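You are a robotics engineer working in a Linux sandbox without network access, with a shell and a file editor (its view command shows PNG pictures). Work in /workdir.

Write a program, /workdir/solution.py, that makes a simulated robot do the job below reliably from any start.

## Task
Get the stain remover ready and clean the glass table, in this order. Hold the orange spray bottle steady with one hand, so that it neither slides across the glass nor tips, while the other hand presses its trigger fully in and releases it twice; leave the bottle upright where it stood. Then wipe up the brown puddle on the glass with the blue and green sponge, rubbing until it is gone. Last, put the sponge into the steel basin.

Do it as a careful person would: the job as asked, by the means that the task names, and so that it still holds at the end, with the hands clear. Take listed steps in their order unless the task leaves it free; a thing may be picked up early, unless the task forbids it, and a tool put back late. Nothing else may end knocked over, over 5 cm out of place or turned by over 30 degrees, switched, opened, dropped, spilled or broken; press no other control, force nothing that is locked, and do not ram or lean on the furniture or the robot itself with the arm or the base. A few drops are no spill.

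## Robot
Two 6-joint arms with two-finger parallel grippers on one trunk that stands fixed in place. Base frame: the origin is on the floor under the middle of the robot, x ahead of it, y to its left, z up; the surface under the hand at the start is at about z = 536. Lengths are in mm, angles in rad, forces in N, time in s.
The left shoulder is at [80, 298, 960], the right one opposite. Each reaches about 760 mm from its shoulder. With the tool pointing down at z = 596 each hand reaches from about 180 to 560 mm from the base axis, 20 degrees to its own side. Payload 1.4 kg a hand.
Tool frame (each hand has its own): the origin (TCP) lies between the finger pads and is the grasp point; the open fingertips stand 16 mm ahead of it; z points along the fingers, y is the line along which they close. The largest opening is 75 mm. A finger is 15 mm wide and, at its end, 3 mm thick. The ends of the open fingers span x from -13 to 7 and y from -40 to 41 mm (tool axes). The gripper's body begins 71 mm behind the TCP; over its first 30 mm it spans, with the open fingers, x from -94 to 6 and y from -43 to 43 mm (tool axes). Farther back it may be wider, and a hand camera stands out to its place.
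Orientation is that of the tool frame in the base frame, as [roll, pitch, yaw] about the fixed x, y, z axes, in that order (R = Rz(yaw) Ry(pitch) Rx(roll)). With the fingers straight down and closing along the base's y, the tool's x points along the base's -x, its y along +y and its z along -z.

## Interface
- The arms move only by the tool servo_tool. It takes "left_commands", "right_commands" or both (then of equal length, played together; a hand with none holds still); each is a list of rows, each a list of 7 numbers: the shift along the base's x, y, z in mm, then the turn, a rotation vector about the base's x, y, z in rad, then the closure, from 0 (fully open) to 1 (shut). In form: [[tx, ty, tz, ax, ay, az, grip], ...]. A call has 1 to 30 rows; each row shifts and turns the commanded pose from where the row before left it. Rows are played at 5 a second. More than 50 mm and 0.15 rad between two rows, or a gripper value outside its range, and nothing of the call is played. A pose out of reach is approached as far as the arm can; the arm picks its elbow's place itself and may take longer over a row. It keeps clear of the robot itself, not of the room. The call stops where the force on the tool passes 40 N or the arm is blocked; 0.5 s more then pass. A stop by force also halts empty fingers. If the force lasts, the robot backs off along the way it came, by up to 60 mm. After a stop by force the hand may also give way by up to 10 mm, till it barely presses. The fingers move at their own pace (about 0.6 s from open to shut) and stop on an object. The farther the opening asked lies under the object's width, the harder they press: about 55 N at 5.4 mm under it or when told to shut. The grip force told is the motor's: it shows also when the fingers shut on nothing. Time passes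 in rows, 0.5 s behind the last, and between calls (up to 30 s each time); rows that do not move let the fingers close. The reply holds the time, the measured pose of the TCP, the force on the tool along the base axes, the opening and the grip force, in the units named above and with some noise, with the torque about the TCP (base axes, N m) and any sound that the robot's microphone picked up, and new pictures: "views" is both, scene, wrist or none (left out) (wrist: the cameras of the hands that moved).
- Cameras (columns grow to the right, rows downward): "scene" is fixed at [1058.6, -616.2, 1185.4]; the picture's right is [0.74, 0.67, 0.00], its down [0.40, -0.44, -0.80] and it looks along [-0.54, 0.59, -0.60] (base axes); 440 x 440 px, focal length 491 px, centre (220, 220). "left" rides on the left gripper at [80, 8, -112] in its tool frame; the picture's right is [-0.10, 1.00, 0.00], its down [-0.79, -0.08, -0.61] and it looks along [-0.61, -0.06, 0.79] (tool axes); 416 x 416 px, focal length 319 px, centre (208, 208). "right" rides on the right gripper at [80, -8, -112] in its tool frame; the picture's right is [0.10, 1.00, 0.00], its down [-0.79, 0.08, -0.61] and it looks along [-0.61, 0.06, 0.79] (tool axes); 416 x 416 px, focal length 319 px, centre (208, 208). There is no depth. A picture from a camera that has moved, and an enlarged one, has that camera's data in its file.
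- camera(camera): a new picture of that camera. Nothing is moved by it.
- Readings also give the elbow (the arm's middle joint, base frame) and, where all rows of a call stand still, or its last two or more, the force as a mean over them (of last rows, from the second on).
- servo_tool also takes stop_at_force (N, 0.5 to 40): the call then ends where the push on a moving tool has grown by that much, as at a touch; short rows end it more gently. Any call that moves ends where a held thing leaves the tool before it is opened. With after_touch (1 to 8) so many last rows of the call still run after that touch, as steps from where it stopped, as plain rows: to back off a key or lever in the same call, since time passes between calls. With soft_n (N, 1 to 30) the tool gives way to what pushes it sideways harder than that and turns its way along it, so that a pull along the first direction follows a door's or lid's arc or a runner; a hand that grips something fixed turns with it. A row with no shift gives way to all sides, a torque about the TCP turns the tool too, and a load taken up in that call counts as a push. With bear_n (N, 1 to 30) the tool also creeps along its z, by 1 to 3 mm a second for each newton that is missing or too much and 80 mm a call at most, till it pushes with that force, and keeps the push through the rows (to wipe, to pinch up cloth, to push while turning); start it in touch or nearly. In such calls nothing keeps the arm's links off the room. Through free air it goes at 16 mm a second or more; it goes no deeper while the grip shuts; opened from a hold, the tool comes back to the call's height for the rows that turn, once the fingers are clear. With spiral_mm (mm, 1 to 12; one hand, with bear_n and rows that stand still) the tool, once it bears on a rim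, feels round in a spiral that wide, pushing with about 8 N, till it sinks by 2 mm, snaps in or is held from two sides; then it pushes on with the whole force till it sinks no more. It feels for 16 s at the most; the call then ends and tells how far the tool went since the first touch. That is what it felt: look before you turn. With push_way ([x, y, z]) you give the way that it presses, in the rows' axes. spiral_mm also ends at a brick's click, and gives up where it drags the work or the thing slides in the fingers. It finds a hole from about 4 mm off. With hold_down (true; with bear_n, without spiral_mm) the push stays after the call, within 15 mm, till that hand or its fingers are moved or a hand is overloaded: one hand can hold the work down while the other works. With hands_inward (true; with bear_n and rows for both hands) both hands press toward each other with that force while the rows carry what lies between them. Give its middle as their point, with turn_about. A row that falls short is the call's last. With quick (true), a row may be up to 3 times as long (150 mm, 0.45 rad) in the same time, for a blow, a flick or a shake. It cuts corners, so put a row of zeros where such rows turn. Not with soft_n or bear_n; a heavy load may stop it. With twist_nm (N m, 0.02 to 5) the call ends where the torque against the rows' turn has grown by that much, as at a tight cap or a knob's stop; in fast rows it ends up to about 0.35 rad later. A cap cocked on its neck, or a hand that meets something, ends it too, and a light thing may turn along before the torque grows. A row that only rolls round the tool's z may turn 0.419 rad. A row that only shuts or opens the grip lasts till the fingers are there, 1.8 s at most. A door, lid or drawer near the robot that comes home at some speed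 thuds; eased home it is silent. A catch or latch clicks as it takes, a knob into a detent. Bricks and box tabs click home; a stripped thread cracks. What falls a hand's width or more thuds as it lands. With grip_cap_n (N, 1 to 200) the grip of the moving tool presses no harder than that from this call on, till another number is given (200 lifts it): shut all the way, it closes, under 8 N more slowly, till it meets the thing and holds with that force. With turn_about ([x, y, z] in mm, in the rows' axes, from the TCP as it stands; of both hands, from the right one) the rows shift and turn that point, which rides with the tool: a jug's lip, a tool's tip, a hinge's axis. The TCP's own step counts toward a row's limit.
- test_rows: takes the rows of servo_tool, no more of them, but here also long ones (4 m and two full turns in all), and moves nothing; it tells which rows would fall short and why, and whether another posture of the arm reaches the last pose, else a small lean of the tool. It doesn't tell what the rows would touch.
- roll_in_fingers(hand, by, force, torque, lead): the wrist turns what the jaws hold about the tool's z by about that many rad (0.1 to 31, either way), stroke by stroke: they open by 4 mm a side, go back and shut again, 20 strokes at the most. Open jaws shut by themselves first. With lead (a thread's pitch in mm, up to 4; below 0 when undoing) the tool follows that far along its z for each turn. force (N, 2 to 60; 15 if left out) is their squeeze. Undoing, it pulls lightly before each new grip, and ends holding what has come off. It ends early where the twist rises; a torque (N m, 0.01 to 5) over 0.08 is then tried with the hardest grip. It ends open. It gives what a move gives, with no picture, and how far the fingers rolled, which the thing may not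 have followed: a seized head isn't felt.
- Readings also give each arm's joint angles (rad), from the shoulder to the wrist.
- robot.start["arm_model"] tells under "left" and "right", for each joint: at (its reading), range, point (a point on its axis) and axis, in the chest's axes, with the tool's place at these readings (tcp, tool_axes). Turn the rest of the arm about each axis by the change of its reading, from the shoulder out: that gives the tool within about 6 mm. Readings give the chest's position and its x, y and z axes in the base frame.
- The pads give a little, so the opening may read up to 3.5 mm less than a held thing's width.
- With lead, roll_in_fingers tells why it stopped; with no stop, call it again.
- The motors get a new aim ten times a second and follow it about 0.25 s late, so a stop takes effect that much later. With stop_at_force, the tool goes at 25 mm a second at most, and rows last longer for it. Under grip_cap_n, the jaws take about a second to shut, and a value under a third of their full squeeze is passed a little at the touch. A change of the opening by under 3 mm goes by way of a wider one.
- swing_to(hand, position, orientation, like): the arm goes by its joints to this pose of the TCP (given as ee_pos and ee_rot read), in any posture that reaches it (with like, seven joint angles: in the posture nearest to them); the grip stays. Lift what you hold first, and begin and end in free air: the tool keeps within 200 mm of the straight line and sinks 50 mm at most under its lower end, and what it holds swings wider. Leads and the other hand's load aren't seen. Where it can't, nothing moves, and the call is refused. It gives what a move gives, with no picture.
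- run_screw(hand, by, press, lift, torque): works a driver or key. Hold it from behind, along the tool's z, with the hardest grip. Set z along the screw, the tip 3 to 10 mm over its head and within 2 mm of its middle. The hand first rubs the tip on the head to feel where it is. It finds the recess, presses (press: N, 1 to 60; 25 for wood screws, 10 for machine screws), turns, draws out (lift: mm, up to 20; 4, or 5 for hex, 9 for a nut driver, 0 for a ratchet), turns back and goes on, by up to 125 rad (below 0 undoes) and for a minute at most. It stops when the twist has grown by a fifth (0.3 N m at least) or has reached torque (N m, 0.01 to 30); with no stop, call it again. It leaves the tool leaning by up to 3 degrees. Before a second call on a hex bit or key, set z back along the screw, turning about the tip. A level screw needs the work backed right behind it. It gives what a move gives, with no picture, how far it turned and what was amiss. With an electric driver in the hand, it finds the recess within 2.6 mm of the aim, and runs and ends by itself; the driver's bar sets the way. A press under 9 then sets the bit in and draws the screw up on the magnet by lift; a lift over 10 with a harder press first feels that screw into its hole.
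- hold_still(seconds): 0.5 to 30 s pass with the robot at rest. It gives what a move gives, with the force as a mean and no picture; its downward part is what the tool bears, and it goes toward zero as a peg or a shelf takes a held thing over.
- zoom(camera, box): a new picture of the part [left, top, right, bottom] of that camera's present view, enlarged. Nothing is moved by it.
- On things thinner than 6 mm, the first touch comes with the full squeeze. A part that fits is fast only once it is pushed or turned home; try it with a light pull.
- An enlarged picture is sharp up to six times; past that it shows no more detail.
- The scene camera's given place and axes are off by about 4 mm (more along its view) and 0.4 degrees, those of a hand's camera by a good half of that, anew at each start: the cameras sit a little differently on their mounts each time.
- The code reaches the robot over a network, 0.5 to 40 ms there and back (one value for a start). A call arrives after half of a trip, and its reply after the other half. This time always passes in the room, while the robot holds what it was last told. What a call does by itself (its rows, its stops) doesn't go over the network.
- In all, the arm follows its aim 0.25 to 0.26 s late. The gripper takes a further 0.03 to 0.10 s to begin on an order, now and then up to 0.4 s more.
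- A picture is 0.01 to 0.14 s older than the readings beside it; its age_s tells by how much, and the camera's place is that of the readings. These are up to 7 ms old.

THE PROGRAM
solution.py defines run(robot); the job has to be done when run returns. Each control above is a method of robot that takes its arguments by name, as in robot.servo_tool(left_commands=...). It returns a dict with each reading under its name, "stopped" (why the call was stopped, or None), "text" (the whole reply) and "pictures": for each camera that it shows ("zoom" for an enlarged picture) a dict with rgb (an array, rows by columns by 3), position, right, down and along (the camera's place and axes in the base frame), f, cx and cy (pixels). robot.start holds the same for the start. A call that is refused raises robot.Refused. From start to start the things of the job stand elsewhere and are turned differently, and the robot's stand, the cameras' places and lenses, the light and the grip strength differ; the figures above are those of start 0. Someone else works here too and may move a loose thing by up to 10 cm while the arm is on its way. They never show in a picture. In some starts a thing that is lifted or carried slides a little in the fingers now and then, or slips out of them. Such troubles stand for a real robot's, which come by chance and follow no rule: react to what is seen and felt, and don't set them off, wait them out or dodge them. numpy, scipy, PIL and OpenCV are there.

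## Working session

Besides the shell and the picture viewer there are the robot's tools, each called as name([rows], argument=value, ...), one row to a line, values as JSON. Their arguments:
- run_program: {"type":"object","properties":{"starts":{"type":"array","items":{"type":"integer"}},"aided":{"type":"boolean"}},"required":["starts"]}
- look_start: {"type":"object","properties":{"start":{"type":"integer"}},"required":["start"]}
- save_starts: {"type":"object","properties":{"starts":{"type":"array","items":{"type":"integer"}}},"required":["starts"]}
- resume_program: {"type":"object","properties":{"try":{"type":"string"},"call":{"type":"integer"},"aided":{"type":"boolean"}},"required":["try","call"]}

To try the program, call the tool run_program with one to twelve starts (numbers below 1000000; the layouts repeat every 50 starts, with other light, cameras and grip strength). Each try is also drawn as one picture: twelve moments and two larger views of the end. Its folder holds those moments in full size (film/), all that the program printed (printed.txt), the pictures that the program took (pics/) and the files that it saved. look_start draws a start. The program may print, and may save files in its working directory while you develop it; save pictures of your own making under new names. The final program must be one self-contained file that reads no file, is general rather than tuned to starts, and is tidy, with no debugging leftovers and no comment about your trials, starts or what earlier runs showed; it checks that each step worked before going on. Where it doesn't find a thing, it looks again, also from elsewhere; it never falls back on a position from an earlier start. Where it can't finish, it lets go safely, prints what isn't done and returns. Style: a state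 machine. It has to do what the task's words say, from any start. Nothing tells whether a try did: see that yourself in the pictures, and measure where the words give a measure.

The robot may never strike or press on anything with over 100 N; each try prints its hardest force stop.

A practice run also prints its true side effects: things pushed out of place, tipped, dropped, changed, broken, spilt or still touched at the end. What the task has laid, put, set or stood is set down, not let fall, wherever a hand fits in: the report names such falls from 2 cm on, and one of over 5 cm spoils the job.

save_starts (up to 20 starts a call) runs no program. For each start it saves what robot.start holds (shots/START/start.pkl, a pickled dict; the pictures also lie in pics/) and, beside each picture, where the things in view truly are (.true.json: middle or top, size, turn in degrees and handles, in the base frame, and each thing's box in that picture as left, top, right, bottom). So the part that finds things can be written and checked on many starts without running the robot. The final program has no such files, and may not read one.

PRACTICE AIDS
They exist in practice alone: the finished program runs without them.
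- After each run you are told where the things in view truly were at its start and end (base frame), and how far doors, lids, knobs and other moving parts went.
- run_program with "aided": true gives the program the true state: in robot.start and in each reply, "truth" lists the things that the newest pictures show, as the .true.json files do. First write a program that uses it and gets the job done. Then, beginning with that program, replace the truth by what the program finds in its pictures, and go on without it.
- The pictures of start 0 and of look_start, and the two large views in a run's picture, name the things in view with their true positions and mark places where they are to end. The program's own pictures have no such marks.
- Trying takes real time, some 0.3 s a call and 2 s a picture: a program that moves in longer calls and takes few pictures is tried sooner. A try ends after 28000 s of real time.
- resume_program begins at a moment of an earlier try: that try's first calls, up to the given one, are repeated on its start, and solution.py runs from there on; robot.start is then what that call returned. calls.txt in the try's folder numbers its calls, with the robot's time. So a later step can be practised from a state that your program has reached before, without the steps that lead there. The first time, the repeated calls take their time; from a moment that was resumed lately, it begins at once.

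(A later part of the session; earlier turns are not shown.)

```bash
cd /workdir; cat src/30_vision.py src/40_finding.py
```

```text
# --------------------------------------------------------------------------- pictures

class Camera:
    """A pinhole camera; its place has the picture's right, its down and the line of sight as axes."""

    def __init__(self, picture):
        axes = np.array([picture["right"], picture["down"], picture["along"]], float).T
        self.place = pose(axes, picture["position"])
        self.focal = picture["f"]
        self.centre = np.array([picture["cx"], picture["cy"]], float)
        self.size = np.array(np.shape(picture["rgb"])[1::-1])

    @property
    def origin(self):
        return self.place[:3, 3]

    @property
    def axes(self):
        return self.place[:3, :3].T

    def depth(self, points):
        return (np.asarray(points, float) - self.origin) @ self.axes[2]

    def project(self, points):
        local = (np.asarray(points, float) - self.origin) @ self.axes.T
        return self.centre + self.focal * local[..., :2] / np.maximum(local[..., 2:], 1.0)

    def ray(self, pixel):
        return np.append((pixel - self.centre) / self.focal, 1.0) @ self.axes

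    def on_level(self, point, height):
        """Where the line of sight through this point meets the height."""
        ray = point - self.origin
        return self.origin + ray * (height - self.origin[2]) / ray[2]

    def would_show(self, points, balls):
        pixels = self.project(points)
        return ((pixels > 12) & (pixels < self.size - 12)).all(1) & unblocked(self.origin, points, balls)


class View(Camera):
    """One picture, less its colour cast, with its camera; `seen` is zero where something known hides the room."""

    def __init__(self, picture, cast=1.0, fixed=False):
        super().__init__(picture)
        self.fixed = fixed
        raw = cv2.GaussianBlur(np.asarray(picture["rgb"], np.float32), (0, 0), 0.8)
        overexposed = ramp(raw.max(2, keepdims=True), 190, 245)
        self.colour = raw / np.float32(cast) ** (1 - overexposed)
        self.seen = np.ones(self.colour.shape[:2], np.float32)
        red, green, blue = cv2.split(self.colour)
        self.tints = {
            "orange": ramp(excess(red, green), 0.10, 0.22),
            "blue-green": ramp(excess(np.maximum(green, blue), red), 0.09, 0.20),
            "dark": 4 * ramp(-np.log(red + green + blue + 30), -7.0, -3.4),
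        }

    def shows(self, points):
        return (self.sample(self.seen, self.project(points)) > 0.99) & (self.depth(points) > 20)

    def sample(self, image, pixels):
        """The image at these pixels (any array of pairs); zero outside it."""
        flat = (np.asarray(pixels).reshape(-1, 2) - 0.5).astype(np.float32)
        count, width = len(flat), 1024
        grid = np.resize(flat, (count // width + 1, width, 2))
        values = cv2.remap(image, grid, None, cv2.INTER_LINEAR).reshape(-1, *image.shape[2:])
        return values[:count].reshape(np.shape(pixels)[:-1] + image.shape[2:])

    def hull(self, points):
        pixels = self.project(points)
        index = cv2.convexHull(pixels.astype(np.float32), returnPoints=False)[:, 0]
        return index, pixels[index]

    def paint(self, canvas, points, value):
        """Fills the points' hull on a canvas of the picture's size, or one with an even border round that."""
        border = (len(canvas) - len(self.seen)) / 2
        corners = np.clip(self.hull(points)[1] + border - 0.5, -20000, 20000)
        cv2.fillConvexPoly(canvas, np.round(corners * 16).astype(np.int32), value, cv2.LINE_8, 4)

    def hide(self, place, solids, margin):
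        """Marks what these convex solids cover, and a margin (rad) around it, as not seen."""
        hidden = np.zeros(self.seen.shape, np.uint8)
        for corners in solids:
            if self.depth(apply(place, corners)).min() > 5:
                self.paint(hidden, apply(place, corners), 1)
        self.seen[grown(hidden, margin * self.focal) > 0] = 0

    def hide_balls(self, balls):
        for *centre, radius in balls:
            depth = self.depth(centre)
            if depth > radius + 5:
                pixel = np.round(self.project(centre)).astype(int)
                cv2.circle(self.seen, tuple(map(int, pixel)), int(self.focal * (radius + 4) / depth), 0, -1)


def grown(mask, radius):
    return cv2.dilate(mask, disc(radius))


def disc(radius):
    return cv2.getStructuringElement(cv2.MORPH_ELLIPSE, (2 * int(radius) + 1,) * 2)


def colour_cast(greys):
    """The camera's cast, from its colours of something that is mostly grey."""
    greys = np.reshape(greys, (-1, 3)) + 1.0
    return np.median(greys / greys.mean(1, keepdims=True), 0)


def excess(first, second):
    return (first - second) / (first + second + 12)


def ramp(values, low, high):
    return np.clip((values - low) / (high - low), 0, 1).astype(np.float32)


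def hand_solids(opening):
    """Convex pieces of the fingers and the palm, in the tool frame."""
    levels = [(16, -5, 0, 3), (-20, -35, 2, 8), (-40, -55, 3, 17), (-58, -94, 4, 27), (-72, -94, 4, 27)]
    solids = [np.array([(x, s * (opening / 2 + y), z) for z, far, inner, outer in pair
                        for x in (far, 7) for y in (inner, outer)], float)
              for pair in itertools.pairwise(levels) for s in (-1, 1)]
    return solids + [np.array(list(itertools.product((-94, 7), (-66, 66), (-64, -92))), float)]


# --------------------------------------------------------------------------- shapes and their fit

def ring(z, a, b, power=2.0, count=32):
    steps = np.linspace(0, 2 * np.pi, count, endpoint=False)
    cos, sin = np.cos(steps), np.sin(steps)
    return np.column_stack([a * np.sign(cos) * np.abs(cos) ** (2 / power),
                            b * np.sign(sin) * np.abs(sin) ** (2 / power), np.full(count, float(z))])


def tube(radius, low, high):
    return np.vstack([ring(low, radius, radius, count=24), ring(high, radius, radius, count=24)])


def slab(profile, half_width):
    return np.array([(x, y, z) for x, z in profile for y in (-half_width, half_width)], float)


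def rounded_slab(profile, half_width, radius):
    profile = np.array(profile, float)
    edges = np.roll(profile, -1, 0) - profile
    after = np.column_stack([-edges[:, 1], edges[:, 0]]) / np.linalg.norm(edges, axis=1)[:, None]
    after *= np.sign((profile.mean(0) - profile[0]) @ after[0])
    before = np.roll(after, 1, 0)
    inward = (after + before) / (1 + (after * before).sum(1))[:, None]
    return np.vstack([slab(profile + a * radius * inward, half_width - b * radius)
                      for a, b in ((0, 1), (0.3, 0.3), (1, 0))])


@dataclass
class Shape:
    """A thing as convex parts (tinted or not, corners), standing on its origin.

    `girths` are (half width surely inside, half width surely outside, height) and `period` is the turn after
    which it looks the same. The first `lower` parts lie behind the untinted ones when it is seen from above.
    """

    parts: list
    tint: str
    middle: tuple
    balls: np.ndarray = None
    girths: tuple = ()
    period: float = 2 * np.pi
    lower: int = 0

    @property
    def solids(self):
        return [corners for _, corners in self.parts]

    @property
    def size(self):
        return np.ptp(np.vstack(self.solids), axis=0)


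def bottle_shape():
    """The spray bottle, with its nozzle toward +x."""
    body = np.vstack([ring(0, 39, 24.4, 2.6), ring(3.5, 40.8, 25.9, 2.6), ring(74, 40.8, 25.9, 2.6),
                      ring(83.5, 39.5, 23, 2.7), ring(126.5, 17.5, 16.6, 2.3), ring(136.3, 13.5, 13.5)])
    orange = [body, tube(13.5, 135, 163), tube(16.4, 161.7, 179.5), tube(11.2, 179, 195),
              slab([(44, 206), (57.5, 206), (57.5, 220.6), (44, 220.6)], 7.4),
              slab([(30, 202), (39.4, 202), (46.6, 174.5), (39.7, 174.5)], 6.1),
              slab([(38.5, 155), (43.6, 155), (46.6, 174.5), (39.7, 174.5)], 6.1)]
    crown = [(-19.7, 188.7), (-32, 213.1), (-23.7, 220.1)]
    head = [rounded_slab(crown + [(43.5, 223.7), (43.5, 202.4), (14.2, 192.8)], 12, 2.6),
            rounded_slab([(-19.7, 188.7), (-33.8, 178.4), (-40.1, 183.6)] + crown[1:], 12, 2.6)]
    balls = [(x, 0, z, 29) for x in (-15, 15) for z in (18, 45, 72)]
    balls += [(0, 0, 102, 29), (0, 0, 135, 17), (0, 0, 168, 18), (42, 0, 165, 11), (38, 0, 190, 12),
              (-30, 0, 192, 16), (-18, 0, 208, 18), (5, 0, 208, 19), (28, 0, 211, 18), (48, 0, 213, 13)]
    return Shape([(True, part) for part in orange] + [(False, part) for part in head],
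                 "orange", (0, 0, 150), np.array(balls, float),
                 girths=((18, 55, 10), (18, 55, 50), (16, 52, 80), (12, 45, 100), (8, 36, 120), (6, 30, 145)), lower=3)


def block(length, width, height):
    """The sponge, lying on a face of this length and width."""
    corner = np.linspace(0, np.pi / 2, 5)
    solid = np.array([(a * (length / 2 - 7 + radius * np.cos(t)), b * (width / 2 - 7 + radius * np.sin(t)), z)
                      for z, radius in ((0, 6), (2, 7), (height - 2, 7), (height, 6))
                      for a in (-1, 1) for b in (-1, 1) for t in corner])
    balls = list(itertools.product(*(np.linspace(15 - size / 2, size / 2 - 15, round(size / 30)) + shift
                                     for size, shift in ((length, 0), (width, 0), (height, height / 2))), [19]))
    return Shape([(True, solid)], "blue-green", (0, 0, height / 2), np.array(balls, float),
                 girths=tuple((width / 3, 66, z) for z in (0, height / 2, height)), period=np.pi)


def fingers_shape(opening):
    """The ends of both fingers, in the tool frame."""
    levels = [(14.9, -3.1, 6, 0, 2.1), (13, -6.9, 7, 0, 2.3), (-8, -25.1, 7, 0.6, 5.8), (-28, -42, 7, 2, 12.1)]
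    return Shape([(True, np.array([(x, s * (opening / 2 + y), z) for z, far, near, inner, outer in pair
                                   for x in (far, near) for y in (inner, outer)], float))
                  for pair in itertools.pairwise(levels) for s in (-1, 1)], "dark", (0, 0, 0))


BOTTLE = bottle_shape()
SPONGES = [block(94, 63.5, 32), block(94, 34, 62)]
BASIN_RADIUS, BASIN_HEIGHT, BASIN_FLOOR = 120.0, 77.0, 3.0
BASIN = Shape([(False, np.vstack([ring(0, 88, 88), ring(BASIN_HEIGHT, 125, 125)]))], "dark", (0, 0, BASIN_HEIGHT),
              np.array([(*point, 9) for z, radius in ((BASIN_HEIGHT - 6, 116), (48, 106), (22, 94))
                        for point in ring(z, radius, radius, count=36)]))


@dataclass
class Thing:
    shape: Shape
    place: np.ndarray

    @property
    def middle(self):
        return apply(self.place, self.shape.middle)

    @property
    def balls(self):
        return placed(self.place, self.shape.balls)

    def offset(self, place):
        """How far the thing would stand out from where it is, if it stood at this place."""
        return cdist(apply(place, self.shape.balls[:, :3]), self.balls[:, :3]).min(1).max()


def silhouette(view, place, parts):
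    mask = np.zeros(view.seen.shape, np.uint8)
    for _, corners in parts:
        view.paint(mask, apply(place, corners), 1)
    return mask.astype(np.float32)


def tinted_area(shape, view, place, border=0):
    """Where the shape's tint shows, with nearer parts painted over farther ones."""
    mask = np.zeros(np.add(view.seen.shape, 2 * border), np.uint8)
    for tint, corners in sorted(shape.parts, key=lambda part: -view.depth(apply(place, part[1].mean(0)))):
        view.paint(mask, apply(place, corners), int(tint))
    return mask.astype(np.float32)


def cover(shape, view, place):
    """How well the tinted parts and the tint close to them cover each other, from 0 to 1."""
    mask = tinted_area(shape, view, place)
    grow = 2 * int(15 * view.focal / max(view.depth(place[:3, 3]), 50)) + 1
    near = cv2.dilate(mask, np.ones((grow, grow), np.uint8)) * view.seen
    tint = view.tints[shape.tint]
    whole = np.maximum(tint, mask) * near + 0.3 * mask * (1 - view.seen)
    return float((tint * mask * near).sum() / whole.sum().clip(1))


def outline(shape, view, place, spacing=4.0):
    """Points of the shape (own frame) on its visible outline, their normals in the picture, and their kind.

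    The kind is 1 where the tint lies inside, -1 where it lies outside and 0 for an edge without it.
    """
    points, normals, tinted = [], [], []
    for tint, corners in shape.parts:
        index, pixels = view.hull(apply(place, corners))
        edges = np.roll(pixels, -1, 0) - pixels
        lengths = np.linalg.norm(edges, axis=1) + 1e-9
        marks = np.concatenate([[0], np.cumsum(lengths)])
        along = np.arange(spacing / 2, marks[-1], max(spacing, marks[-1] / 400))
        k = np.searchsorted(marks, along, "right") - 1
        share = ((along - marks[k]) / lengths[k])[:, None]
        points.append(corners[index[k]] * (1 - share) + corners[np.roll(index, -1)[k]] * share)
        normals.append(np.column_stack([edges[k, 1], -edges[k, 0]]) / lengths[k, None])
        tinted.append(np.full(len(k), tint))
    points, normals, tinted = np.vstack(points), np.vstack(normals), np.concatenate(tinted)
    probes = view.project(apply(place, points))[:, None] + np.array([-4, 2.5, 5])[:, None] * normals[:, None]

    def beside(parts):
        return view.sample(silhouette(view, place, parts), probes[:, 1:])

    keep, kinds = beside(shape.parts).max(1) < 0.3, tinted.astype(int)
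    lower, upper = shape.parts[:shape.lower], shape.parts[shape.lower:]
    if lower and apply(np.linalg.inv(place), view.origin)[2] > points[:, 2].max():
        over = ~tinted & (beside(lower).min(1) > 0.7) & (beside(upper).max(1) < 0.3)
        keep, kinds[over] = keep | over, -1
    keep &= view.sample(view.seen, probes).min(1) > 0.99
    return points[keep], normals[keep], kinds[keep]


def find_edges(view, tint, pixels, normals, kinds, reach):
    """How far along each normal the picture's edge lies, and how sure that is."""
    steps = np.arange(-reach - 2, reach + 2.1, 0.5)
    line = pixels[:, None] + steps[None, :, None] * normals[:, None]
    tone, colour = view.sample(view.tints[tint], line), view.sample(view.colour, line)
    seen = view.sample(view.seen, line) > 0.99
    contrast = np.linalg.norm(colour[:, 2:-6] - colour[:, 6:-2], axis=2) / 60
    drop = np.clip(kinds[:, None] * (tone[:, :-8] - tone[:, 8:]), 0, 1) * np.sqrt(contrast)
    strength = np.where(kinds[:, None] != 0, drop, contrast) * (seen[:, :-8] & seen[:, 8:])
    strength *= np.exp(-0.5 * (steps[4:-4] / reach) ** 2)
    best = strength.max(1)
    return steps[4:-4][strength.argmax(1)], np.clip(2 * best, 0, 1) * (best > 0.08)


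def fit_shape(shape, view, guess, spread, reaches=(20, 14, 10, 7, 5, 4, 3, 3)):
    """Moves the guess till the shape's outline lies on the picture's edges.

    `spread` tells how far the guess may be off: three shifts (mm) and three turns (rad).
    Gives the place and a score up to 1 for how well outline and tint were found there.
    """
    pivot = apply(guess, shape.middle)
    state = np.zeros(6)

    def moved(change):
        rotation = turn(change[3:])
        return pose(rotation, pivot + change[:3] - rotation @ pivot) @ guess

    found = 0.0
    for reach in reaches:
        place = moved(state * spread)
        points, normals, kinds = outline(shape, view, place)
        tinted = kinds != 0
        if tinted.sum() < 15:
            return guess, 0.0
        pixels = view.project(apply(place, points))
        offsets, weights = find_edges(view, shape.tint, pixels, normals, kinds, reach)
        found = float(np.mean(((np.abs(offsets) < 2) & (weights > 0))[tinted]))
        weights = weights * np.where(tinted, 1.0, 0.7 * (reach <= 10))
        targets, scale = pixels + offsets[:, None] * normals, max(1.0, reach / 4)

        def misfit(trial):
            error = ((view.project(apply(moved(trial * spread), points)) - targets) * normals).sum(1) / scale
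            return np.concatenate([0.5 * weights * error / (1 + error ** 2) ** 0.4, trial])

        state = least_squares(misfit, state, max_nfev=8).x
    place = moved(state * spread)
    return place, (found + cover(shape, view, place)) / 2 if shape.girths else found


def slide_onto(shape, view, guess, reach):
    """The guess swung about the camera, by up to `reach` pixels, onto the shape's tint."""
    border = 2 * int(reach / 2)
    mask = tinted_area(shape, view, guess, border)
    pattern = mask - 0.6 * cv2.dilate(mask, np.ones((25, 25), np.uint8)) * (1 - mask)
    image = (view.tints[shape.tint] - 0.25) * view.seen
    halved = (cv2.resize(a, None, fx=0.5, fy=0.5, interpolation=cv2.INTER_AREA) for a in (pattern, image))
    offset = border - 2 * np.array(cv2.minMaxLoc(cv2.matchTemplate(*halved, cv2.TM_CCORR))[3])
    pixel = np.clip(view.project(apply(guess, shape.middle)), 0, view.size)
    return swung(guess, view.origin, view.ray(pixel), view.ray(pixel + offset))


# --------------------------------------------------------------------------- finding things

AREA = np.array([[150.0, -560.0], [900.0, 600.0]])
WORK_AREA = np.array([(x, y, TABLE_Z + 20) for x in range(310, 800, 40) for y in range(-440, 441, 40)
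                      if np.hypot(x, y) < 780])


def level_grid(height, step):
    """Points over the whole area, as rows along y and columns along x."""
    xs, ys = np.meshgrid(*(np.arange(low, high, step) for low, high in AREA.T))
    return np.dstack([xs, ys, np.full(xs.shape, height)])


def peaks(scores, points, count, apart):
    """The best points that lie at least so far apart, with their scores."""
    scores, points = scores.ravel().copy(), points.reshape(-1, 3)
    for _ in range(count):
        best = scores.argmax()
        yield points[best], float(scores[best])
        scores[np.linalg.norm(points - points[best], axis=1) < apart] = -np.inf


def likely_spots(shape, view):
    """Places on the table where a patch of the shape's tint and size stands out."""
    grid = level_grid(TABLE_Z, 8.0)
    sideways = np.cross(grid - view.origin, UP)
    sideways /= np.linalg.norm(sideways, axis=2, keepdims=True) + 1e-9

    def tint(marks):
        points = np.stack([grid + side * sideways + height * UP for side, height in marks])
        return view.sample(view.tints[shape.tint] * view.seen, view.project(points)).mean(0)

    inside = [(side * near, height) for near, _, height in shape.girths for side in (-1, 0, 1)]
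    outside = [(side * far, height) for _, far, height in shape.girths for side in (-1, 1)]
    return [spot for spot, score in peaks(tint(inside) - tint(outside), grid, 3, 70) if score > 0.25]


def fit_on_table(shape, view, spot):
    """The shape as it best stands near the spot, and how well it fits there."""
    def stood(place, yaw):
        return standing(*view.on_level(apply(place, shape.middle), TABLE_Z + shape.middle[2])[:2], yaw)

    reach = 35 * view.focal / view.depth(spot)
    guesses = sorted((stood(slide_onto(shape, view, standing(*spot[:2], yaw), reach), yaw)
                      for yaw in np.arange(0, shape.period, np.pi / 8)), key=lambda guess: -cover(shape, view, guess))
    spread = np.array([12, 12, 4, 0.005, 0.005, 0.3] if view.fixed else [12, 12, 11, 0.07, 0.07, 0.3])
    fits = [fit_shape(shape, view, guess, spread, (14, 10, 7, 5, 4, 3)) for guess in guesses[:len(guesses) // 3 + 1]]
    place, score = max(fits, key=last)
    return Thing(shape, stood(place, heading(place)) if view.fixed else levelled(place, view.origin)), score


def find_rim(view):
    """The basin, and how well the part of its rim that is in view shows."""
    step = 2.0
    grid = level_grid(TABLE_Z + BASIN_HEIGHT, step)
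    image = np.log(view.sample(view.colour.mean(2), view.project(grid)) + 12)
    seen = cv2.erode(view.shows(grid).astype(np.float32), disc(2))
    slope = (cv2.Sobel(image, cv2.CV_32F, 1, 0) + 1j * cv2.Sobel(image, cv2.CV_32F, 0, 1)) / 8
    edges = seen * slope ** 2 / (np.abs(slope) ** 2 + 0.012 ** 2)
    span = np.arange(-BASIN_RADIUS - 12, BASIN_RADIUS + 12.1, step)
    offsets = span[None, :] + 1j * span[:, None]
    band = np.exp(-0.5 * ((np.abs(offsets) - BASIN_RADIUS) / 2.5) ** 2)
    radial = band * np.exp(2j * np.angle(offsets))

    def along_rim(values, weights):
        return cv2.filter2D(values.astype(np.float32), -1, (weights / band.sum()).astype(np.float32),
                            borderType=cv2.BORDER_CONSTANT)

    scores = along_rim(edges.real, radial.real) + along_rim(edges.imag, radial.imag)
    middle, score = next(peaks(scores / np.maximum(along_rim(seen, band), 0.5), grid, 1, 0))
    return Thing(BASIN, standing(*middle[:2], 0)), score


def shows_sponge_in(basin, view):
    """Whether a good part of the sponge shows within the basin's rim."""
    inside = np.zeros(view.seen.shape, np.uint8)
    view.paint(inside, apply(basin.place, ring(BASIN_HEIGHT, BASIN_RADIUS - 10, BASIN_RADIUS - 10)), 1)
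    pixel = view.depth(basin.place[:3, 3]) / view.focal
    return ((view.tints["blue-green"] > 0.8) * view.seen * inside).sum() * pixel ** 2 > 1200


class Stains:
    """A map of the table's level, put together from several views: what has been seen, and how brown it is."""

    CELL, FAINT, STRONG = 2.0, 0.2, 0.36
    GRID = level_grid(TABLE_Z, CELL)

    def __init__(self):
        self.seen = np.zeros(self.GRID.shape[:2], bool)
        self.tone = np.zeros(self.seen.shape)

    def add(self, view):
        rays = self.GRID - view.origin
        seen = self.widened(view.shows(self.GRID) & (-rays[..., 2] > 0.4 * np.linalg.norm(rays, axis=2)), -2)
        red, _, blue = cv2.split(view.sample(view.colour, view.project(self.GRID)))
        tone = cv2.GaussianBlur(np.log((red + 8) / (blue + 8)), (0, 0), 0.7)
        glass = seen & (np.abs(tone) < 0.25)
        if glass.any():
            fresh = seen & ~self.widened(self.seen, -6)
            self.tone[fresh] = np.maximum(self.tone, tone - np.median(tone[glass]))[fresh]
            self.seen |= seen

    def widened(self, cells, by):
        change = cv2.dilate if by > 0 else cv2.erode
        return change(cells.astype(np.uint8), disc(abs(by) / self.CELL)) > 0

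    def patches(self, cells, least_area):
        count, labels, stats, _ = cv2.connectedComponentsWithStats(cells.astype(np.uint8))
        return [labels == k for k in range(1, count) if stats[k, cv2.CC_STAT_AREA] * self.CELL ** 2 >= least_area]

    def puddle(self):
        """The thickest compact brown patch with clean glass around it (or None), and whether it is a whole puddle."""
        def thickness(patch):
            return cv2.distanceTransform(patch.astype(np.uint8), cv2.DIST_L2, 3).max() * self.CELL

        def stands_alone(patch):
            around = self.tone[self.widened(patch, 24) & ~self.widened(patch, 8) & self.seen]
            return np.ptp(self.GRID[patch], axis=0).max() < 180 and (around > 0.15).sum() < 0.15 * around.size

        def is_whole(patch):
            return thickness(patch) > 25 and self.seen[self.widened(patch, 4) & ~patch].mean() > 0.85

        filled = self.widened(self.widened(self.tone > self.STRONG, 4), -4)
        patch = max(filter(stands_alone, self.patches(filled, 200)), key=thickness, default=None)
        return patch, patch is not None and is_whole(patch)

    def remains(self, region):
        """The points of the clearly brown patches that lie mostly in the region."""
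        patches = [patch for patch in self.patches((self.tone > self.FAINT) & self.widened(region, 70), 8)
                   if region[patch].mean() > 0.6 and self.tone[patch].max() > self.STRONG]
        return self.GRID[np.any([np.zeros_like(region), *patches], axis=0)]
```

```bash
cd /workdir; cat dev/log.py; ls runs/058_start176 runs/058_start176/film; cat runs/058_start176/printed.txt | head -40; grep -n "left the tool\|force" runs/058_start176/log.txt | head -60
```

```text
# ---- DEV LOGGING
import time as _t
np.set_printoptions(suppress=True,precision=1,linewidth=220)
_T={};_N=[0];_TRACK=[False];_print=print;_LOG=[]
def print(*a,**k):
    with open('log.txt','a') as f: _print(*a,file=f)
    if not str(a[0]).startswith((' ','[')): _print(*a)
def _truth():
    T=_T;o={}
    if 'small spray bottle' in T:
        b=T['small spray bottle'];B=standing(*b['centre'][:2],np.radians(b['yaw']+180));o['bottle']=shifted(B,-8.3*B[:3,0])
    if 'sponge' in T:
        k=np.array(T['sponge']['corners']);e=max((k[1]-k[0],k[2]-k[1]),key=lambda e:np.linalg.norm(e[:2]));o['sponge']=raised(standing(*T['sponge']['centre'][:2],np.arctan2(e[1],e[0])),T['sponge']['centre'][2]-552)
    if 'steel basin' in T: o['basin']=standing(*T['steel basin']['centre'][:2],0)
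    return o
_call=Rig.call
def call(self,control,**a):
    _N[0]+=1
    r=_call(self,control,**a)
    for t in r.get('truth') or []: _T[t['name']]=t
    if r.get('stopped'): print('   ! call',_N[0],r['stopped'][:150])
    for l in r['text'].split('\n'):
        if 'short' in l or (a.get('bear_n') and not re.match(r'(left|right)_|chest|time|\w+ joints',l)): print('   ! text',_N[0],control,l[:220])
    if _TRACK[0] and control=='servo_tool' and self.robot.start.get('truth'):
        h=self.left if 'left_commands' in a else self.right
        if _TRACK[0](h):
            for t in self.robot.camera(camera=h.name).get('truth') or []: _T[t['name']]=t
            b=_T['small spray bottle'];n=h.name
            print(f"       ~{_N[0]} {n} rows{len(a[n+'_commands'])} B{b['centre']} {b['yaw']} {b['tilt']} trig{_T.get('small spray bottle trigger',{}).get('now')} open{h.opening} {h.squeeze} L{r['left_ee_pos']} {r['left_contact_force']} R{r['right_ee_pos']} {r['right_contact_force']}")
    if control=='servo_tool':
        for n in('left','right'):
            if n+'_commands' in a:
                rows=np.array(a[n+'_commands'])
                with open('moves.txt','a') as f: _print(_N[0],n,len(rows),'sum',rows[:,:3].sum(0),np.degrees(rows[:,3:6].sum(0)),'from',getattr(self,n).command[:3,3],'pos',r[n+'_ee_pos'],'rot',r[n+'_ee_rot'],'q',r[n+'_joint angles'],'F',r[n+'_contact_force'],r[n+'_opening'],r[n+'_grip_force'],r['stopped'] or '',file=f)
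        if r.get('stopped') and 'left the tool' not in r['stopped']: self.robot.camera(camera='scene')
    if r.get('sound'): print('   ! sound',_N[0],r['sound'])
    return r
Rig.call=call
def _wrap(name):
    f=getattr(Job,name)
    def g(self,*a,**k):
        print(f"[{_N[0]}] t={self.rig.reading['time']:.0f} {name}",flush=True)
        try: return f(self,*a,**k)
        finally:
            T=_truth();row=''
            for n in('bottle','basin','sponge'):
                th=getattr(self.scout,n)
                if th and n in T and name in('survey','release','hand_over','stow','verify','take_hold'): row+=f" {n} {th.place[:2,3]} err{(th.place-T[n])[:2,3]} {np.degrees((heading(th.place)-heading(T[n])+th.shape.period/2)%th.shape.period-th.shape.period/2):.0f}d"
            b=_T.get('small spray bottle')
            if b and name in('survey','take_hold','reach_trigger','pump','release','wipe','verify'): row+=f" B{b['centre']} {b['yaw']} {b['tilt']}"
            if name=='take_hold' and self.holder: row+=f" holder {self.holder.name} {self.holder.opening} {self.holder.squeeze}"
            if name in('find_puddle','inspect') and self.stains is not None: row+=f" stains {len(self.stains)*4} {self.stains.mean(0) if len(self.stains) else ''}"
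            if name in('pick','wipe') and self.carrier: row+=f" {self.carrier.name} {self.carrier.opening} {self.carrier.squeeze} shift{self.carrier.shift} twist{np.degrees(Rotation.from_matrix(self.carrier.twist).as_rotvec())}"
            if row: print('  ',row)
    setattr(Job,name,g)
for n in 'survey aim take_hold reach_trigger pump release find_puddle pick wipe hand_over inspect stow verify'.split(): _wrap(n)
import pickle as _pk
_fit=fit_shape;_F=[];_R=[]
def fit_shape(*a,**k):
    r=_fit(*a,**k)
    if a[0].girths: _F.append((r,a[0],a[1]))
    return r
_rec=Hand.recognise
def recognise(self,shape,guess,view=None,roughly=True):
    _F.clear()
    try: return _rec(self,shape,guess,view,roughly)
    finally:
        if _F:
            (p,f),sh,v=max(_F,key=lambda r:r[0][1]);T=_truth().get('bottle' if shape is BOTTLE else 'sponge')
            print(f"     [{_N[0]}] see {self.name} {shape.tint} {[round(r[0][1],2) for r in _F]} c{cover(sh,v,p):.2f} d{apply(p,sh.middle)-apply(guess,sh.middle)} r{np.degrees(turn_between(guess,p))} rel{(np.linalg.inv(p)@self.tool)[:3,3]} sh{self.shift} tw{np.degrees(Rotation.from_matrix(self.twist).as_rotvec())}")
            _pk.dump(dict(colour=v.colour.astype(np.uint8),seen=v.seen>0,place=v.place,focal=v.focal,centre=v.centre,guess=guess,fit=p,score=f,tint=shape.tint,roughly=roughly,tool=self.tool,reported=self.reported,q=self.q,truth=T,hand=self.name),open(f'see_{_N[0]:03d}.pkl','wb'))
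Hand.recognise=recognise
_fot=fit_on_table
def fit_on_table(shape,view,spot):
    r=_fot(shape,view,spot);print(f"     [{_N[0]}] fit {shape.tint} {shape.size[2]:.0f} {'scene' if view.fixed else 'hand'} {r[0].place[:2,3]} {r[1]:.2f}");return r
_fr=find_rim
def find_rim(view):
    r=_fr(view);print(f"     [{_N[0]}] rim {r[0].place[:2,3]} {r[1]:.2f}");return r
_wt=Job.work_trigger
def work_trigger(self,*w):
    _wt(self,*w)
    if self.rig.robot.start.get('truth') and not _TRACK[0]: self.rig.call('camera',camera='scene')
    print('     trigger',self.presser.opening,self.presser.squeeze,round(self.pinch.released,1),round(self.pinch.pressed,1),_T.get('small spray bottle trigger',{}).get('now'),_T.get('small spray bottle',{}).get('centre'))
Job.work_trigger=work_trigger
_lo=Scout.look_over
def look_over(self,p):
    print('     lookout for',len(p),'points');return _lo(self,p)
Scout.look_over=look_over
_sj=Hand.set_jaws
def set_jaws(self,o,force=None):
    tr=getattr(self,'_rel',None)
    _sj(self,o,force)
Hand.set_jaws=set_jaws
_sd=Job.set_down
def set_down(self,hand,tool):
    g=hand.load.grasp;P=tool@np.linalg.inv(g)
    if self.rig.robot.start.get('truth'):
        self.rig.call('camera',camera=hand.name);print('     held sponge: believed',apply(hand.tool@np.linalg.inv(g),(0,0,16)),'true',_T['sponge']['centre'])
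    print('     set down at',apply(P,(0,0,16)),'tip',round(np.degrees(np.arccos(min(1,P[2,2])))),'gap',round(gaps(hand.arm.balls(hand.arm.solve(tool)[0]),self.scout.basin.balls).min()))
    _sd(self,hand,tool)
Job.set_down=set_down
_pw=Job.plan_wipe
def _plan_wipe(self,hand,load,points):
    r=_pw(self,hand,load,points)
    if hand.load and r: print('     wipe plan',len(points),'covered',round(r[1].mean(),3),'rows',len(r[0]))
    return r
Job.plan_wipe=_plan_wipe

def _desc(p):
    a=p.across*(1,-np.sign(p.tool[1,2]),1);z=p.tool[:3,2]*(1,-np.sign(p.tool[1,2]),1)
    M=np.column_stack([a,-z,np.cross(a,-z)]);r,sl,sw=Rotation.from_matrix(M).as_euler('yxz',degrees=True);r,sw=-r,-sw
    m=-45/(p.merit+abs(r)/12+(sw/15)**2+abs(sl)/30)
    return f"({np.sign(p.tool[2,0]):+.0f},{sl:3.0f},{sw:3.0f},{r:3.0f}) m{m:4.1f}"
_hi=Job.home_in
def home_in(self,hand,thing,grasp,*a,**k):
    T=thing.place@grasp.tool
    print('     home',hand.name,grasp.tool[:3,3],'z',grasp.tool[:3,2].round(2).tolist(),_desc(grasp) if isinstance(grasp,Pinch) else '',f"room{hand.room(T):.2f} gap{gaps(hand.arm.balls(hand.arm.solve(T)[0]),self.rig.other(hand).balls()).min():.0f}")
    seen=_hi(self,hand,thing,grasp,*a,**k)
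    print('     miss',apply(np.linalg.inv(seen@grasp.tool),hand.tool[:3,3]),np.degrees(turn_between(seen@grasp.tool,hand.tool)))
    return seen
Job.home_in=home_in
_fo=Hand.follow
def follow(self,path,closures=None,touching=False,**k):
    if not(self.load and touching and len(path)>12 and self.rig.robot.start.get('truth') and _WIPETRACK): return _fo(self,path,closures,touching,**k)
    for i in range(0,len(path),4):
        _fo(self,path[i:i+4],None,True,**k);self.rig.look(_truth()['bottle'][:3,3]+140*UP,170)
        P=self.tool@np.linalg.inv(self.load.grasp);T=_truth();b=_T['small spray bottle']
        sb=Thing(self.load.shape,T['sponge']);d=cdist(apply(T['sponge'],np.vstack([ring(10,47,31.7,8,64)])),apply(T['bottle'],ring(10,40.8,25.9,2.6,64))).min()
        e=T['sponge'][:3,3]-P[:3,3]
        print(f"       wipe err base{e} own{P[:3,:3].T@e} yaw{np.degrees((heading(T['sponge'])-heading(P)+np.pi/2)%np.pi-np.pi/2):.0f} dist {d:.0f} [{_N[0]}] handgap {(g:=gaps(placed(T['bottle'],BOTTLE.balls),np.delete(self.balls(),range(26,26+len(self.load.balls)),0)+[*e,0])).min():.0f}#{g.argmin()} B{b['centre']} {b['yaw']} F{self.rig.reading[self.name+'_contact_force']}")
Hand.follow=follow
_WIPETRACK=False
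runs/058_start176:
calls.txt
film
film.png
log.txt
moves.txt
pics
printed.txt
see_015.pkl
see_020.pkl
see_023.pkl
see_025.pkl
see_029.pkl
see_032.pkl
see_035.pkl
see_039.pkl
see_043.pkl
see_045.pkl
see_050.pkl
see_057.pkl
see_059.pkl
see_063.pkl
see_073.pkl
see_083.pkl
see_091.pkl
see_094.pkl
see_098.pkl
see_101.pkl
see_159.pkl
see_162.pkl
see_164.pkl
see_170.pkl
see_207.pkl
see_215.pkl
see_218.pkl
see_220.pkl
see_222.pkl
solution.py

runs/058_start176/film:
00_0s.png
01_21s.png
02_49s.png
03_73s.png
04_106s.png
05_127s.png
06_174s.png
07_194s.png
08_237s.png
09_301s.png
10_339s.png
11_354s.png
Setback while wiping: the left arm stopped in row 5 (left hand): the force on the tool passed its limit at 43 N (the readings are from after the stop); the commanded pose is now the measured one
The job is done.
59:   ! call 113 stopped in row 27 (left hand): the held thing left the tool; the commanded pose is now the measured one
60:   ! call 114 stopped in row 4 (left hand): the held thing left the tool; the commanded pose is now the measured one
61:   ! call 115 stopped in row 5 (left hand): the held thing left the tool; the commanded pose is now the measured one
62:   ! call 116 stopped in row 5 (left hand): the held thing left the tool; the commanded pose is now the measured one
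63:   ! call 117 stopped in row 5 (left hand): the held thing left the tool; the commanded pose is now the measured one
64:   ! call 118 stopped in row 5 (left hand): the held thing left the tool; the commanded pose is now the measured one
65:   ! call 119 stopped in row 18 (left hand): the held thing left the tool; the commanded pose is now the measured one
66:   ! call 120 stopped in row 4 (left hand): the held thing left the tool; the commanded pose is now the measured one
67:   ! call 121 stopped in row 5 (left hand): the held thing left the tool; the commanded pose is now the measured one
68:   ! call 122 stopped in row 4 (left hand): the held thing left the tool; the commanded pose is now the measured one
69:   ! call 123 stopped in row 5 (left hand): the held thing left the tool; the commanded pose is now the measured one
70:   ! call 124 stopped in row 5 (left hand): the held thing left the tool; the commanded pose is now the measured one
71:   ! call 125 stopped in row 5 (left hand): the held thing left the tool; the commanded pose is now the measured one
72:   ! call 126 stopped in row 5 (left hand): the held thing left the tool; the commanded pose is now the measured one
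73:   ! call 127 stopped in row 5 (left hand): the held thing left the tool; the commanded pose is now the measured one
74:   ! call 128 stopped in row 5 (left hand): the held thing left the tool; the commanded pose is now the measured one
75:   ! call 129 stopped in row 5 (left hand): the held thing left the tool; the commanded pose is now the measured one
76:   ! call 130 stopped in row 5 (left hand): the held thing left the tool; the commanded pose is now the measured one
77:   ! call 131 stopped in row 5 (left hand): the held thing left the tool; the commanded pose is now the measured one
78:   ! call 132 stopped in row 5 (left hand): the held thing left the tool; the commanded pose is now the measured one
79:   ! call 133 stopped in row 5 (left hand): the force on the tool passed its limit at 43 N (the readings are from after the stop); the commanded pose is now the mea
81:Setback while wiping: the left arm stopped in row 5 (left hand): the force on the tool passed its limit at 43 N (the readings are from after the stop); the commanded pose is now the measured one
```

```bash
cd /workdir; sed -n 40,110p runs/058_start176/log.txt | cut -c1-240; awk '$1>=100 && $1<=140' runs/058_start176/moves.txt | cut -c1-330
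```

```text
     lookout for 4492 points
     [83] see left orange [0.84, 0.84] c0.83 d[-4.6 -0.9 -0.2] r[-0.2  1.1  0.1] rel[-161.3  -64.   297.1] sh[-1.8 -3.4  0.3] tw[-0.8 -3.4  2.3]
    stains 7056 [374.9 121.1 536. ]
[85] t=99 pick
     [89] fit blue-green 32 scene [869.2 348.5] 0.49
     [90] fit blue-green 32 scene [445.9 355.9] 0.98
     [91] see left blue-green [0.98, 0.98] c0.95 d[-6.3 -1.4 -7.7] r[-0.3  1.3  0.9] rel[-96.1   2.7 104.6] sh[ 0.1 -2.7 -2.1] tw[-0.6 -4.6  2.1]
     home left [-6.3  0.  21.8] z [0.64, 0.0, -0.77]  room0.73 gap541
     [94] see left blue-green [0.95, 0.95] c0.91 d[-0.2  1.8 -4.6] r[ 0.1 -0.1  0.2] rel[-39.   -1.1  68.7] sh[ 4.  -0.3  3.3] tw[-0.4 -5.9  1.2]
     [98] see left blue-green [0.94] c0.87 d[-0.3 -0.  -0.2] r[ 0.2 -0.1  0.1] rel[-29.6  -0.7  48.3] sh[ 4.  -0.3  3.3] tw[-0.4 -5.9  1.2]
     [101] see left blue-green [0.86] c0.82 d[-0.6  0.4 -0.9] r[ 0.1 -0.2  0.2] rel[-6.9 -1.1 22.6] sh[ 4.  -0.3  3.3] tw[-0.4 -5.9  1.2]
     miss [-0.1 -1.1 -1. ] [-0.5  0.1 -0. ]
    left 37.8 7.3 shift[ 4.  -0.3  9.1] twist[-0.7 -5.5  1.2]
[104] t=127 wipe
     [106] fit orange 224 scene [722.2 560.9] 0.49
     [107] fit orange 224 scene [468.4 155.4] 0.83
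     [107] rim [ 628. -230.] 0.88
     [108] rim [ 628. -228.] 0.81
     wipe plan 1764 covered 1.0 rows 104
   ! call 113 stopped in row 27 (left hand): the held thing left the tool; the commanded pose is now the measured one
   ! call 114 stopped in row 4 (left hand): the held thing left the tool; the commanded pose is now the measured one
   ! call 115 stopped in row 5 (left hand): the held thing left the tool; the commanded pose is now the measured one
   ! call 116 stopped in row 5 (left hand): the held thing left the tool; the commanded pose is now the measured one
   ! call 117 stopped in row 5 (left hand): the held thing left the tool; the commanded pose is now the measured one
   ! call 118 stopped in row 5 (left hand): the held thing left the tool; the commanded pose is now the measured one
   ! call 119 stopped in row 18 (left hand): the held thing left the tool; the commanded pose is now the measured one
   ! call 120 stopped in row 4 (left hand): the held thing left the tool; the commanded pose is now the measured one
   ! call 121 stopped in row 5 (left hand): the held thing left the tool; the commanded pose is now the measured one
   ! call 122 stopped in row 4 (left hand): the held thing left the tool; the commanded pose is now the measured one
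   ! call 123 stopped in row 5 (left hand): the held thing left the tool; the commanded pose is now the measured one
   ! call 124 stopped in row 5 (left hand): the held thing left the tool; the commanded pose is now the measured one
   ! call 125 stopped in row 5 (left hand): the held thing left the tool; the commanded pose is now the measured one
   ! call 126 stopped in row 5 (left hand): the held thing left the tool; the commanded pose is now the measured one
   ! call 127 stopped in row 5 (left hand): the held thing left the tool; the commanded pose is now the measured one
   ! call 128 stopped in row 5 (left hand): the held thing left the tool; the commanded pose is now the measured one
   ! call 129 stopped in row 5 (left hand): the held thing left the tool; the commanded pose is now the measured one
   ! call 130 stopped in row 5 (left hand): the held thing left the tool; the commanded pose is now the measured one
   ! call 131 stopped in row 5 (left hand): the held thing left the tool; the commanded pose is now the measured one
   ! call 132 stopped in row 5 (left hand): the held thing left the tool; the commanded pose is now the measured one
   ! call 133 stopped in row 5 (left hand): the force on the tool passed its limit at 43 N (the readings are from after the stop); the commanded pose is now the mea
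    left 38.0 7.8 shift[ 4.  -0.3  9.1] twist[-0.7 -5.5  1.2]
Setback while wiping: the left arm stopped in row 5 (left hand): the force on the tool passed its limit at 43 N (the readings are from after the stop); the commanded pose is now the measured one
     [135] fit orange 224 scene [468.5 155.5] 0.90
     [135] rim [ 628. -230.] 0.88
     [136] rim [ 628. -228.] 0.81
     set down at [443.1 356.9 552.2] tip 1 gap 422
[146] t=193 survey
     [148] fit orange 224 scene [468.5 155.4] 0.90
     [149] rim [ 628. -230.] 0.89
     [150] rim [ 628. -228.] 0.81
     [152] fit blue-green 32 scene [869.2 348.5] 0.49
     [152] fit blue-green 62 scene [871.1 352.5] 0.49
     [153] fit blue-green 32 scene [448.7 348.9] 0.96
     [153] fit blue-green 62 scene [479.6 345.5] 0.49
[153] t=193 pick
     [157] fit blue-green 32 scene [869.2 348.5] 0.49
     [158] fit blue-green 32 scene [448.7 348.9] 0.96
     [159] see left blue-green [0.96, 0.96] c0.92 d[ 0.9 -1.   9.7] r[-1.   0.1  0.1] rel[-80.9  -1.1 121.3] sh[ 4.  -0.3  9.1] tw[-0.7 -5.5  1.2]
     home left [-25.5   0.   22.4] z [0.34, 0.0, -0.94]  room0.81 gap536
     [162] see left blue-green [0.96, 0.96] c0.93 d[-1.4  0.5 -2.8] r[ 0.1  0.1 -0.2] rel[-41.9  -2.2  75.8] sh[ 2.9 -1.  -1. ] tw[ 0.2 -5.6  1.1]
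     [164] see left blue-green [0.97] c0.93 d[-0.8  0.3 -0.2] r[-0.1 -0.   0.1] rel[-36.9  -1.7  54.5] sh[ 2.9 -1.  -1. ] tw[ 0.2 -5.6  1.1]
     [170] see left blue-green [0.95] c0.91 d[-0.9 -0.4 -0.3] r[-0.1  0.1 -0. ] rel[-23.9  -1.1  22.7] sh[ 2.9 -1.  -1. ] tw[ 0.2 -5.6  1.1]
     miss [-1.5 -1.1  0.3] [-0.2 -0.3  0.1]
    left 37.2 6.7 shift[ 2.9 -1.   2.2] twist[ 0.3 -5.7  1.1]
[173] t=221 wipe
     [175] fit orange 224 scene [468.6 155.5] 0.90
     [175] rim [ 628. -230.] 0.88
     [176] rim [ 628. -228.] 0.81
     wipe plan 1764 covered 0.997 rows 104
     wipe plan 6 covered 0.5 rows 28
     wipe plan 3 covered 0.0 rows 20
100 left 1 sum [-2.  -0.7  2.4] [ 0.1  0.2 -0. ] from [433.6 357.2 546.2] pos [434.2, 355.9, 549.5] rot [3.114, 0.602, -2.983] q [-0.133, 1.323, 0.0, 2.047, -0.831, 1.614, 0.021] F [1.4, -1.4, -0.6] 74.6 0.1 
102 left 1 sum [ 3.1 -0.4  1. ] [-0.2 -0.5 -0.2] from [431.1 356.3 548.5] pos [433.0, 356.0, 548.9] rot [3.11, 0.595, -2.983] q [-0.131, 1.323, 0.0, 2.044, -0.82, 1.618, 0.023] F [-0.4, -0.7, -0.2] 74.6 0.1 
103 left 7 sum [0. 0. 0.] [0. 0. 0.] from [434.2 355.9 549.5] pos [435.6, 356.7, 550.3] rot [3.112, 0.607, -2.981] q [-0.133, 1.323, 0.0, 2.047, -0.834, 1.616, 0.023] F [-0.8, -0.4, 0.2] 38.2 8.1 
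104 left 5 sum [ 1.5  0.8 48.6] [ 0.1 -0.3  0.2] from [434.2 355.9 549.5] pos [433.3, 356.3, 594.6] rot [3.112, 0.601, -2.981] q [-0.131, 1.145, 0.0, 2.166, -0.77, 1.618, 0.024] F [1.2, -0.1, -4.3] 37.8 7.3 
110 left 23 sum [ -66.8 -310.    -7.9] [ 3.9  0.9 18.2] from [435.  356.6 597.9] pos [370.9, 45.3, 592.4] rot [3.067, 0.618, -2.679] q [0.84, 1.223, 0.0, 1.674, 0.145, 2.185, 1.293] F [-1.1, 3.3, 4.1] 37.8 7.6 
111 left 4 sum [  0.1  -1.1 -36.8] [-0.5 -0.1 -0.1] from [368.5  46.5 589.6] pos [370.4, 44.9, 559.0] rot [3.069, 0.618, -2.679] q [0.841, 1.339, 0.0, 1.597, 0.105, 2.185, 1.295] F [-1.7, 4.1, 5.2] 38.1 8.1 
112 left 5 sum [  0.5   1.1 -15.8] [-0.1 -0.   0.2] from [368.7  45.2 553.5] pos [373.5, 45.3, 552.3] rot [3.049, 0.634, -2.698] q [0.843, 1.37, 0.0, 1.559, 0.119, 2.204, 1.286] F [-5.7, 4.5, 13.6] 38.3 9.8 
113 left 30 sum [ 3.2 39.   7.4] [-0.2 -0.2 -0.3] from [369.1  46.3 537.7] pos [332.6, 137.2, 562.2] rot [2.595, 0.614, -3.004] q [0.817, 1.365, 0.0, 1.672, 0.3, 2.349, 1.213] F [0.1, -0.9, 0.8] 37.9 7.9 stopped in row 27 (left hand): the held thing left the tool; the commanded pose is now the measured one
114 left 30 sum [ 69.8 -61.8 -16.6] [-21.3  -7.    2.4] from [332.6 137.2 562.2] pos [332.1, 143.0, 565.2] rot [2.548, 0.553, -3.035] q [0.798, 1.372, 0.0, 1.635, 0.372, 2.328, 1.173] F [-1.3, 1.3, 2.5] 37.9 7.1 stopped in row 4 (left hand): the held thing left the tool; the commanded pose is now the measured one
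115 left 30 sum [ 70.3 -67.6 -19.6] [-23.1 -10.7   3.2] from [332.1 143.  565.2] pos [327.7, 151.1, 566.9] rot [2.534, 0.536, -3.044] q [0.789, 1.361, 0.0, 1.669, 0.358, 2.327, 1.155] F [-2.3, 2.6, 2.8] 37.9 7.9 stopped in row 5 (left hand): the held thing left the tool; the commanded pose is now the measured one
116 left 30 sum [ 68.5 -65.7 -21.6] [-23.7 -11.7   3.4] from [327.7 151.1 566.9] pos [327.6, 152.5, 565.8] rot [2.567, 0.544, -3.021] q [0.78, 1.346, 0.0, 1.709, 0.298, 2.316, 1.147] F [-1.6, 2.7, 4.0] 37.9 7.7 stopped in row 5 (left hand): the held thing left the tool; the commanded pose is now the measured one
117 left 30 sum [ 59.8 -57.2 -20.6] [-22.2 -11.2   3.4] from [327.6 152.5 565.8] pos [324.0, 159.3, 563.6] rot [2.601, 0.569, -3.004] q [0.773, 1.328, 0.0, 1.785, 0.199, 2.32, 1.14] F [-2.6, 2.8, 3.5] 38.0 7.4 stopped in row 5 (left hand): the held thing left the tool; the commanded pose is now the measured one
118 left 30 sum [ 53.  -43.7 -18.7] [-20.7  -9.4   3. ] from [324.  159.3 563.6] pos [326.0, 160.8, 561.7] rot [2.647, 0.588, -2.973] q [0.763, 1.316, 0.0, 1.833, 0.113, 2.313, 1.131] F [-2.0, 1.1, 3.9] 38.0 7.9 stopped in row 5 (left hand): the held thing left the tool; the commanded pose is now the measured one
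119 left 30 sum [ 38.3 -26.1 -17.1] [-18.7  -8.    2.6] from [326.  160.8 561.7] pos [324.8, 168.7, 558.0] rot [2.714, 0.632, -2.923] q [0.747, 1.304, 0.0, 1.923, -0.038, 2.316, 1.126] F [-1.3, 0.2, 0.6] 38.0 7.8 stopped in row 18 (left hand): the held thing left the tool; the commanded pose is now the measured one
120 left 30 sum [ 66.6 -81.1 -20.1] [-15.4  -4.5   1.6] from [324.8 168.7 558. ] pos [323.8, 168.3, 561.0] rot [2.636, 0.599, -2.965] q [0.754, 1.319, 0.0, 1.847, 0.108, 2.325, 1.141] F [-0.2, -0.1, 2.7] 38.0 7.2 stopped in row 4 (left hand): the held thing left the tool; the commanded pose is now the measured one
121 left 30 sum [ 73.3 -91.2 -23.4] [-18.7  -7.2   1.9] from [323.8 168.3 561. ] pos [328.0, 161.4, 563.3] rot [2.571, 0.565, -3.005] q [0.764, 1.346, 0.0, 1.74, 0.255, 2.332, 1.15] F [-0.5, 0.1, 1.5] 37.8 7.4 stopped in row 5 (left hand): the held thing left the tool; the commanded pose is now the measured one
122 left 30 sum [ 74.  -82.3 -17.3] [-21.7 -10.4   2.2] from [328.  161.4 563.3] pos [331.0, 155.1, 565.5] rot [2.517, 0.532, -3.037] q [0.773, 1.375, 0.0, 1.639, 0.389, 2.332, 1.159] F [-0.3, -0.2, 2.3] 37.8 7.7 stopped in row 4 (left hand): the held thing left the tool; the commanded pose is now the measured one
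123 left 30 sum [ 71.  -76.  -19.5] [-24.1 -12.5   2.7] from [331.  155.1 565.5] pos [332.1, 157.0, 567.2] rot [2.501, 0.487, -3.061] q [0.759, 1.377, 0.0, 1.62, 0.414, 2.316, 1.11] F [-1.0, 0.3, 2.0] 37.8 7.5 stopped in row 5 (left hand): the held thing left the tool; the commanded pose is now the measured one
124 left 30 sum [ 64.5 -71.  -21.9] [-25.  -14.6   4. ] from [332.1 157.  567.2] pos [328.0, 164.5, 567.9] rot [2.498, 0.466, -3.061] q [0.747, 1.367, 0.0, 1.651, 0.394, 2.307, 1.091] F [-0.7, 0.7, 3.3] 37.8 6.8 stopped in row 5 (left hand): the held thing left the tool; the commanded pose is now the measured one
125 left 30 sum [ 59.9 -70.9 -22.7] [-25.  -15.8   4.2] from [328.  164.5 567.9] pos [324.2, 171.4, 568.0] rot [2.502, 0.461, -3.058] q [0.737, 1.353, 0.0, 1.696, 0.353, 2.302, 1.075] F [-2.0, 1.4, 4.2] 37.8 7.6 stopped in row 5 (left hand): the held thing left the tool; the commanded pose is now the measured one
126 left 30 sum [ 59.4 -70.  -22.8] [-24.7 -16.2   4.2] from [324.2 171.4 568. ] pos [319.3, 178.7, 566.3] rot [2.527, 0.478, -3.044] q [0.728, 1.333, 0.0, 1.77, 0.267, 2.3, 1.07] F [-0.4, 0.0, 2.6] 37.8 7.3 stopped in row 5 (left hand): the held thing left the tool; the commanded pose is now the measured one
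127 left 30 sum [ 59.7 -69.9 -21.3] [-23.6 -15.    3.9] from [319.3 178.7 566.3] pos [316.2, 184.8, 565.1] rot [2.544, 0.492, -3.032] q [0.721, 1.323, 0.0, 1.824, 0.199, 2.3, 1.063] F [-1.2, 0.0, 2.3] 37.8 7.3 stopped in row 5 (left hand): the held thing left the tool; the commanded pose is now the measured one
128 left 30 sum [ 60.3 -67.3 -20.1] [-22.7 -14.2   3.7] from [316.2 184.8 565.1] pos [309.8, 194.5, 565.1] rot [2.541, 0.494, -3.037] q [0.712, 1.314, 0.0, 1.878, 0.147, 2.307, 1.049] F [-0.6, 0.1, 2.7] 37.8 7.4 stopped in row 5 (left hand): the held thing left the tool; the commanded pose is now the measured one
129 left 30 sum [ 60.5 -70.7 -20.3] [-23.1 -14.1   4. ] from [309.8 194.5 565.1] pos [304.6, 202.8, 564.4] rot [2.553, 0.501, -3.028] q [0.702, 1.306, 0.0, 1.934, 0.079, 2.307, 1.037] F [-0.9, 0.1, 2.6] 37.8 7.4 stopped in row 5 (left hand): the held thing left the tool; the commanded pose is now the measured one
130 left 30 sum [ 61.4 -71.  -19.6] [-22.3 -13.6   3.6] from [304.6 202.8 564.4] pos [300.4, 210.3, 563.9] rot [2.559, 0.508, -3.025] q [0.691, 1.3, 0.0, 1.979, 0.023, 2.309, 1.026] F [-1.4, 0.3, 3.6] 37.8 7.3 stopped in row 5 (left hand): the held thing left the tool; the commanded pose is now the measured one
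131 left 30 sum [ 61.  -71.2 -19.3] [-22.2 -13.1   3.5] from [300.4 210.3 563.9] pos [296.9, 216.3, 562.8] rot [2.582, 0.518, -3.009] q [0.679, 1.293, 0.0, 2.028, -0.051, 2.306, 1.014] F [-2.3, 0.1, 3.1] 37.8 7.8 stopped in row 5 (left hand): the held thing left the tool; the commanded pose is now the measured one
132 left 30 sum [ 59.7 -54.7 -18.6] [-21.  -12.4   3.2] from [296.9 216.3 562.8] pos [294.9, 223.1, 561.1] rot [2.621, 0.532, -2.98] q [0.656, 1.288, 0.0, 2.087, -0.152, 2.293, 0.995] F [-1.3, 0.3, 1.8] 37.8 7.8 stopped in row 5 (left hand): the held thing left the tool; the commanded pose is now the measured one
133 left 30 sum [ 52.4 -20.9 -22.4] [-18.6 -10.4   2.8] from [294.9 223.1 561.1] pos [291.0, 231.1, 557.0] rot [2.719, 0.569, -2.908] q [0.621, 1.288, 0.0, 2.192, -0.358, 2.265, 0.974] F [-0.8, -0.4, 3.0] 38.0 7.8 stopped in row 5 (left hand): the force on the tool passed its limit at 43 N (the readings are from after the stop);
137 left 3 sum [-0.3  0.2 22.2] [0. 0. 0.] from [291.  231.1 557. ] pos [290.9, 225.6, 571.5] rot [2.775, 0.563, -2.869] q [0.62, 1.216, 0.0, 2.251, -0.37, 2.232, 0.984] F [-0.9, -0.8, -3.9] 37.8 7.4 
139 left 17 sum [142.  127.2  13.4] [-18.3  -6.7 -15.2] from [290.7 229.6 577.7] pos [434.1, 347.9, 588.6] rot [-3.119, 0.576, -2.939] q [-0.127, 1.161, 0.0, 2.14, -0.735, 1.588, 0.063] F [-1.0, -0.4, 4.9] 37.8 6.9 
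140 left 4 sum [ -0.8   3.4 -33.5] [ 1.1 -0.1 -0.1] from [433.  354.4 589.5] pos [434.0, 349.9, 555.3] rot [-3.126, 0.578, -2.953] q [-0.131, 1.293, 0.0, 2.053, -0.782, 1.588, 0.049] F [-0.9, -1.5, 2.7] 37.8 7.1 
```

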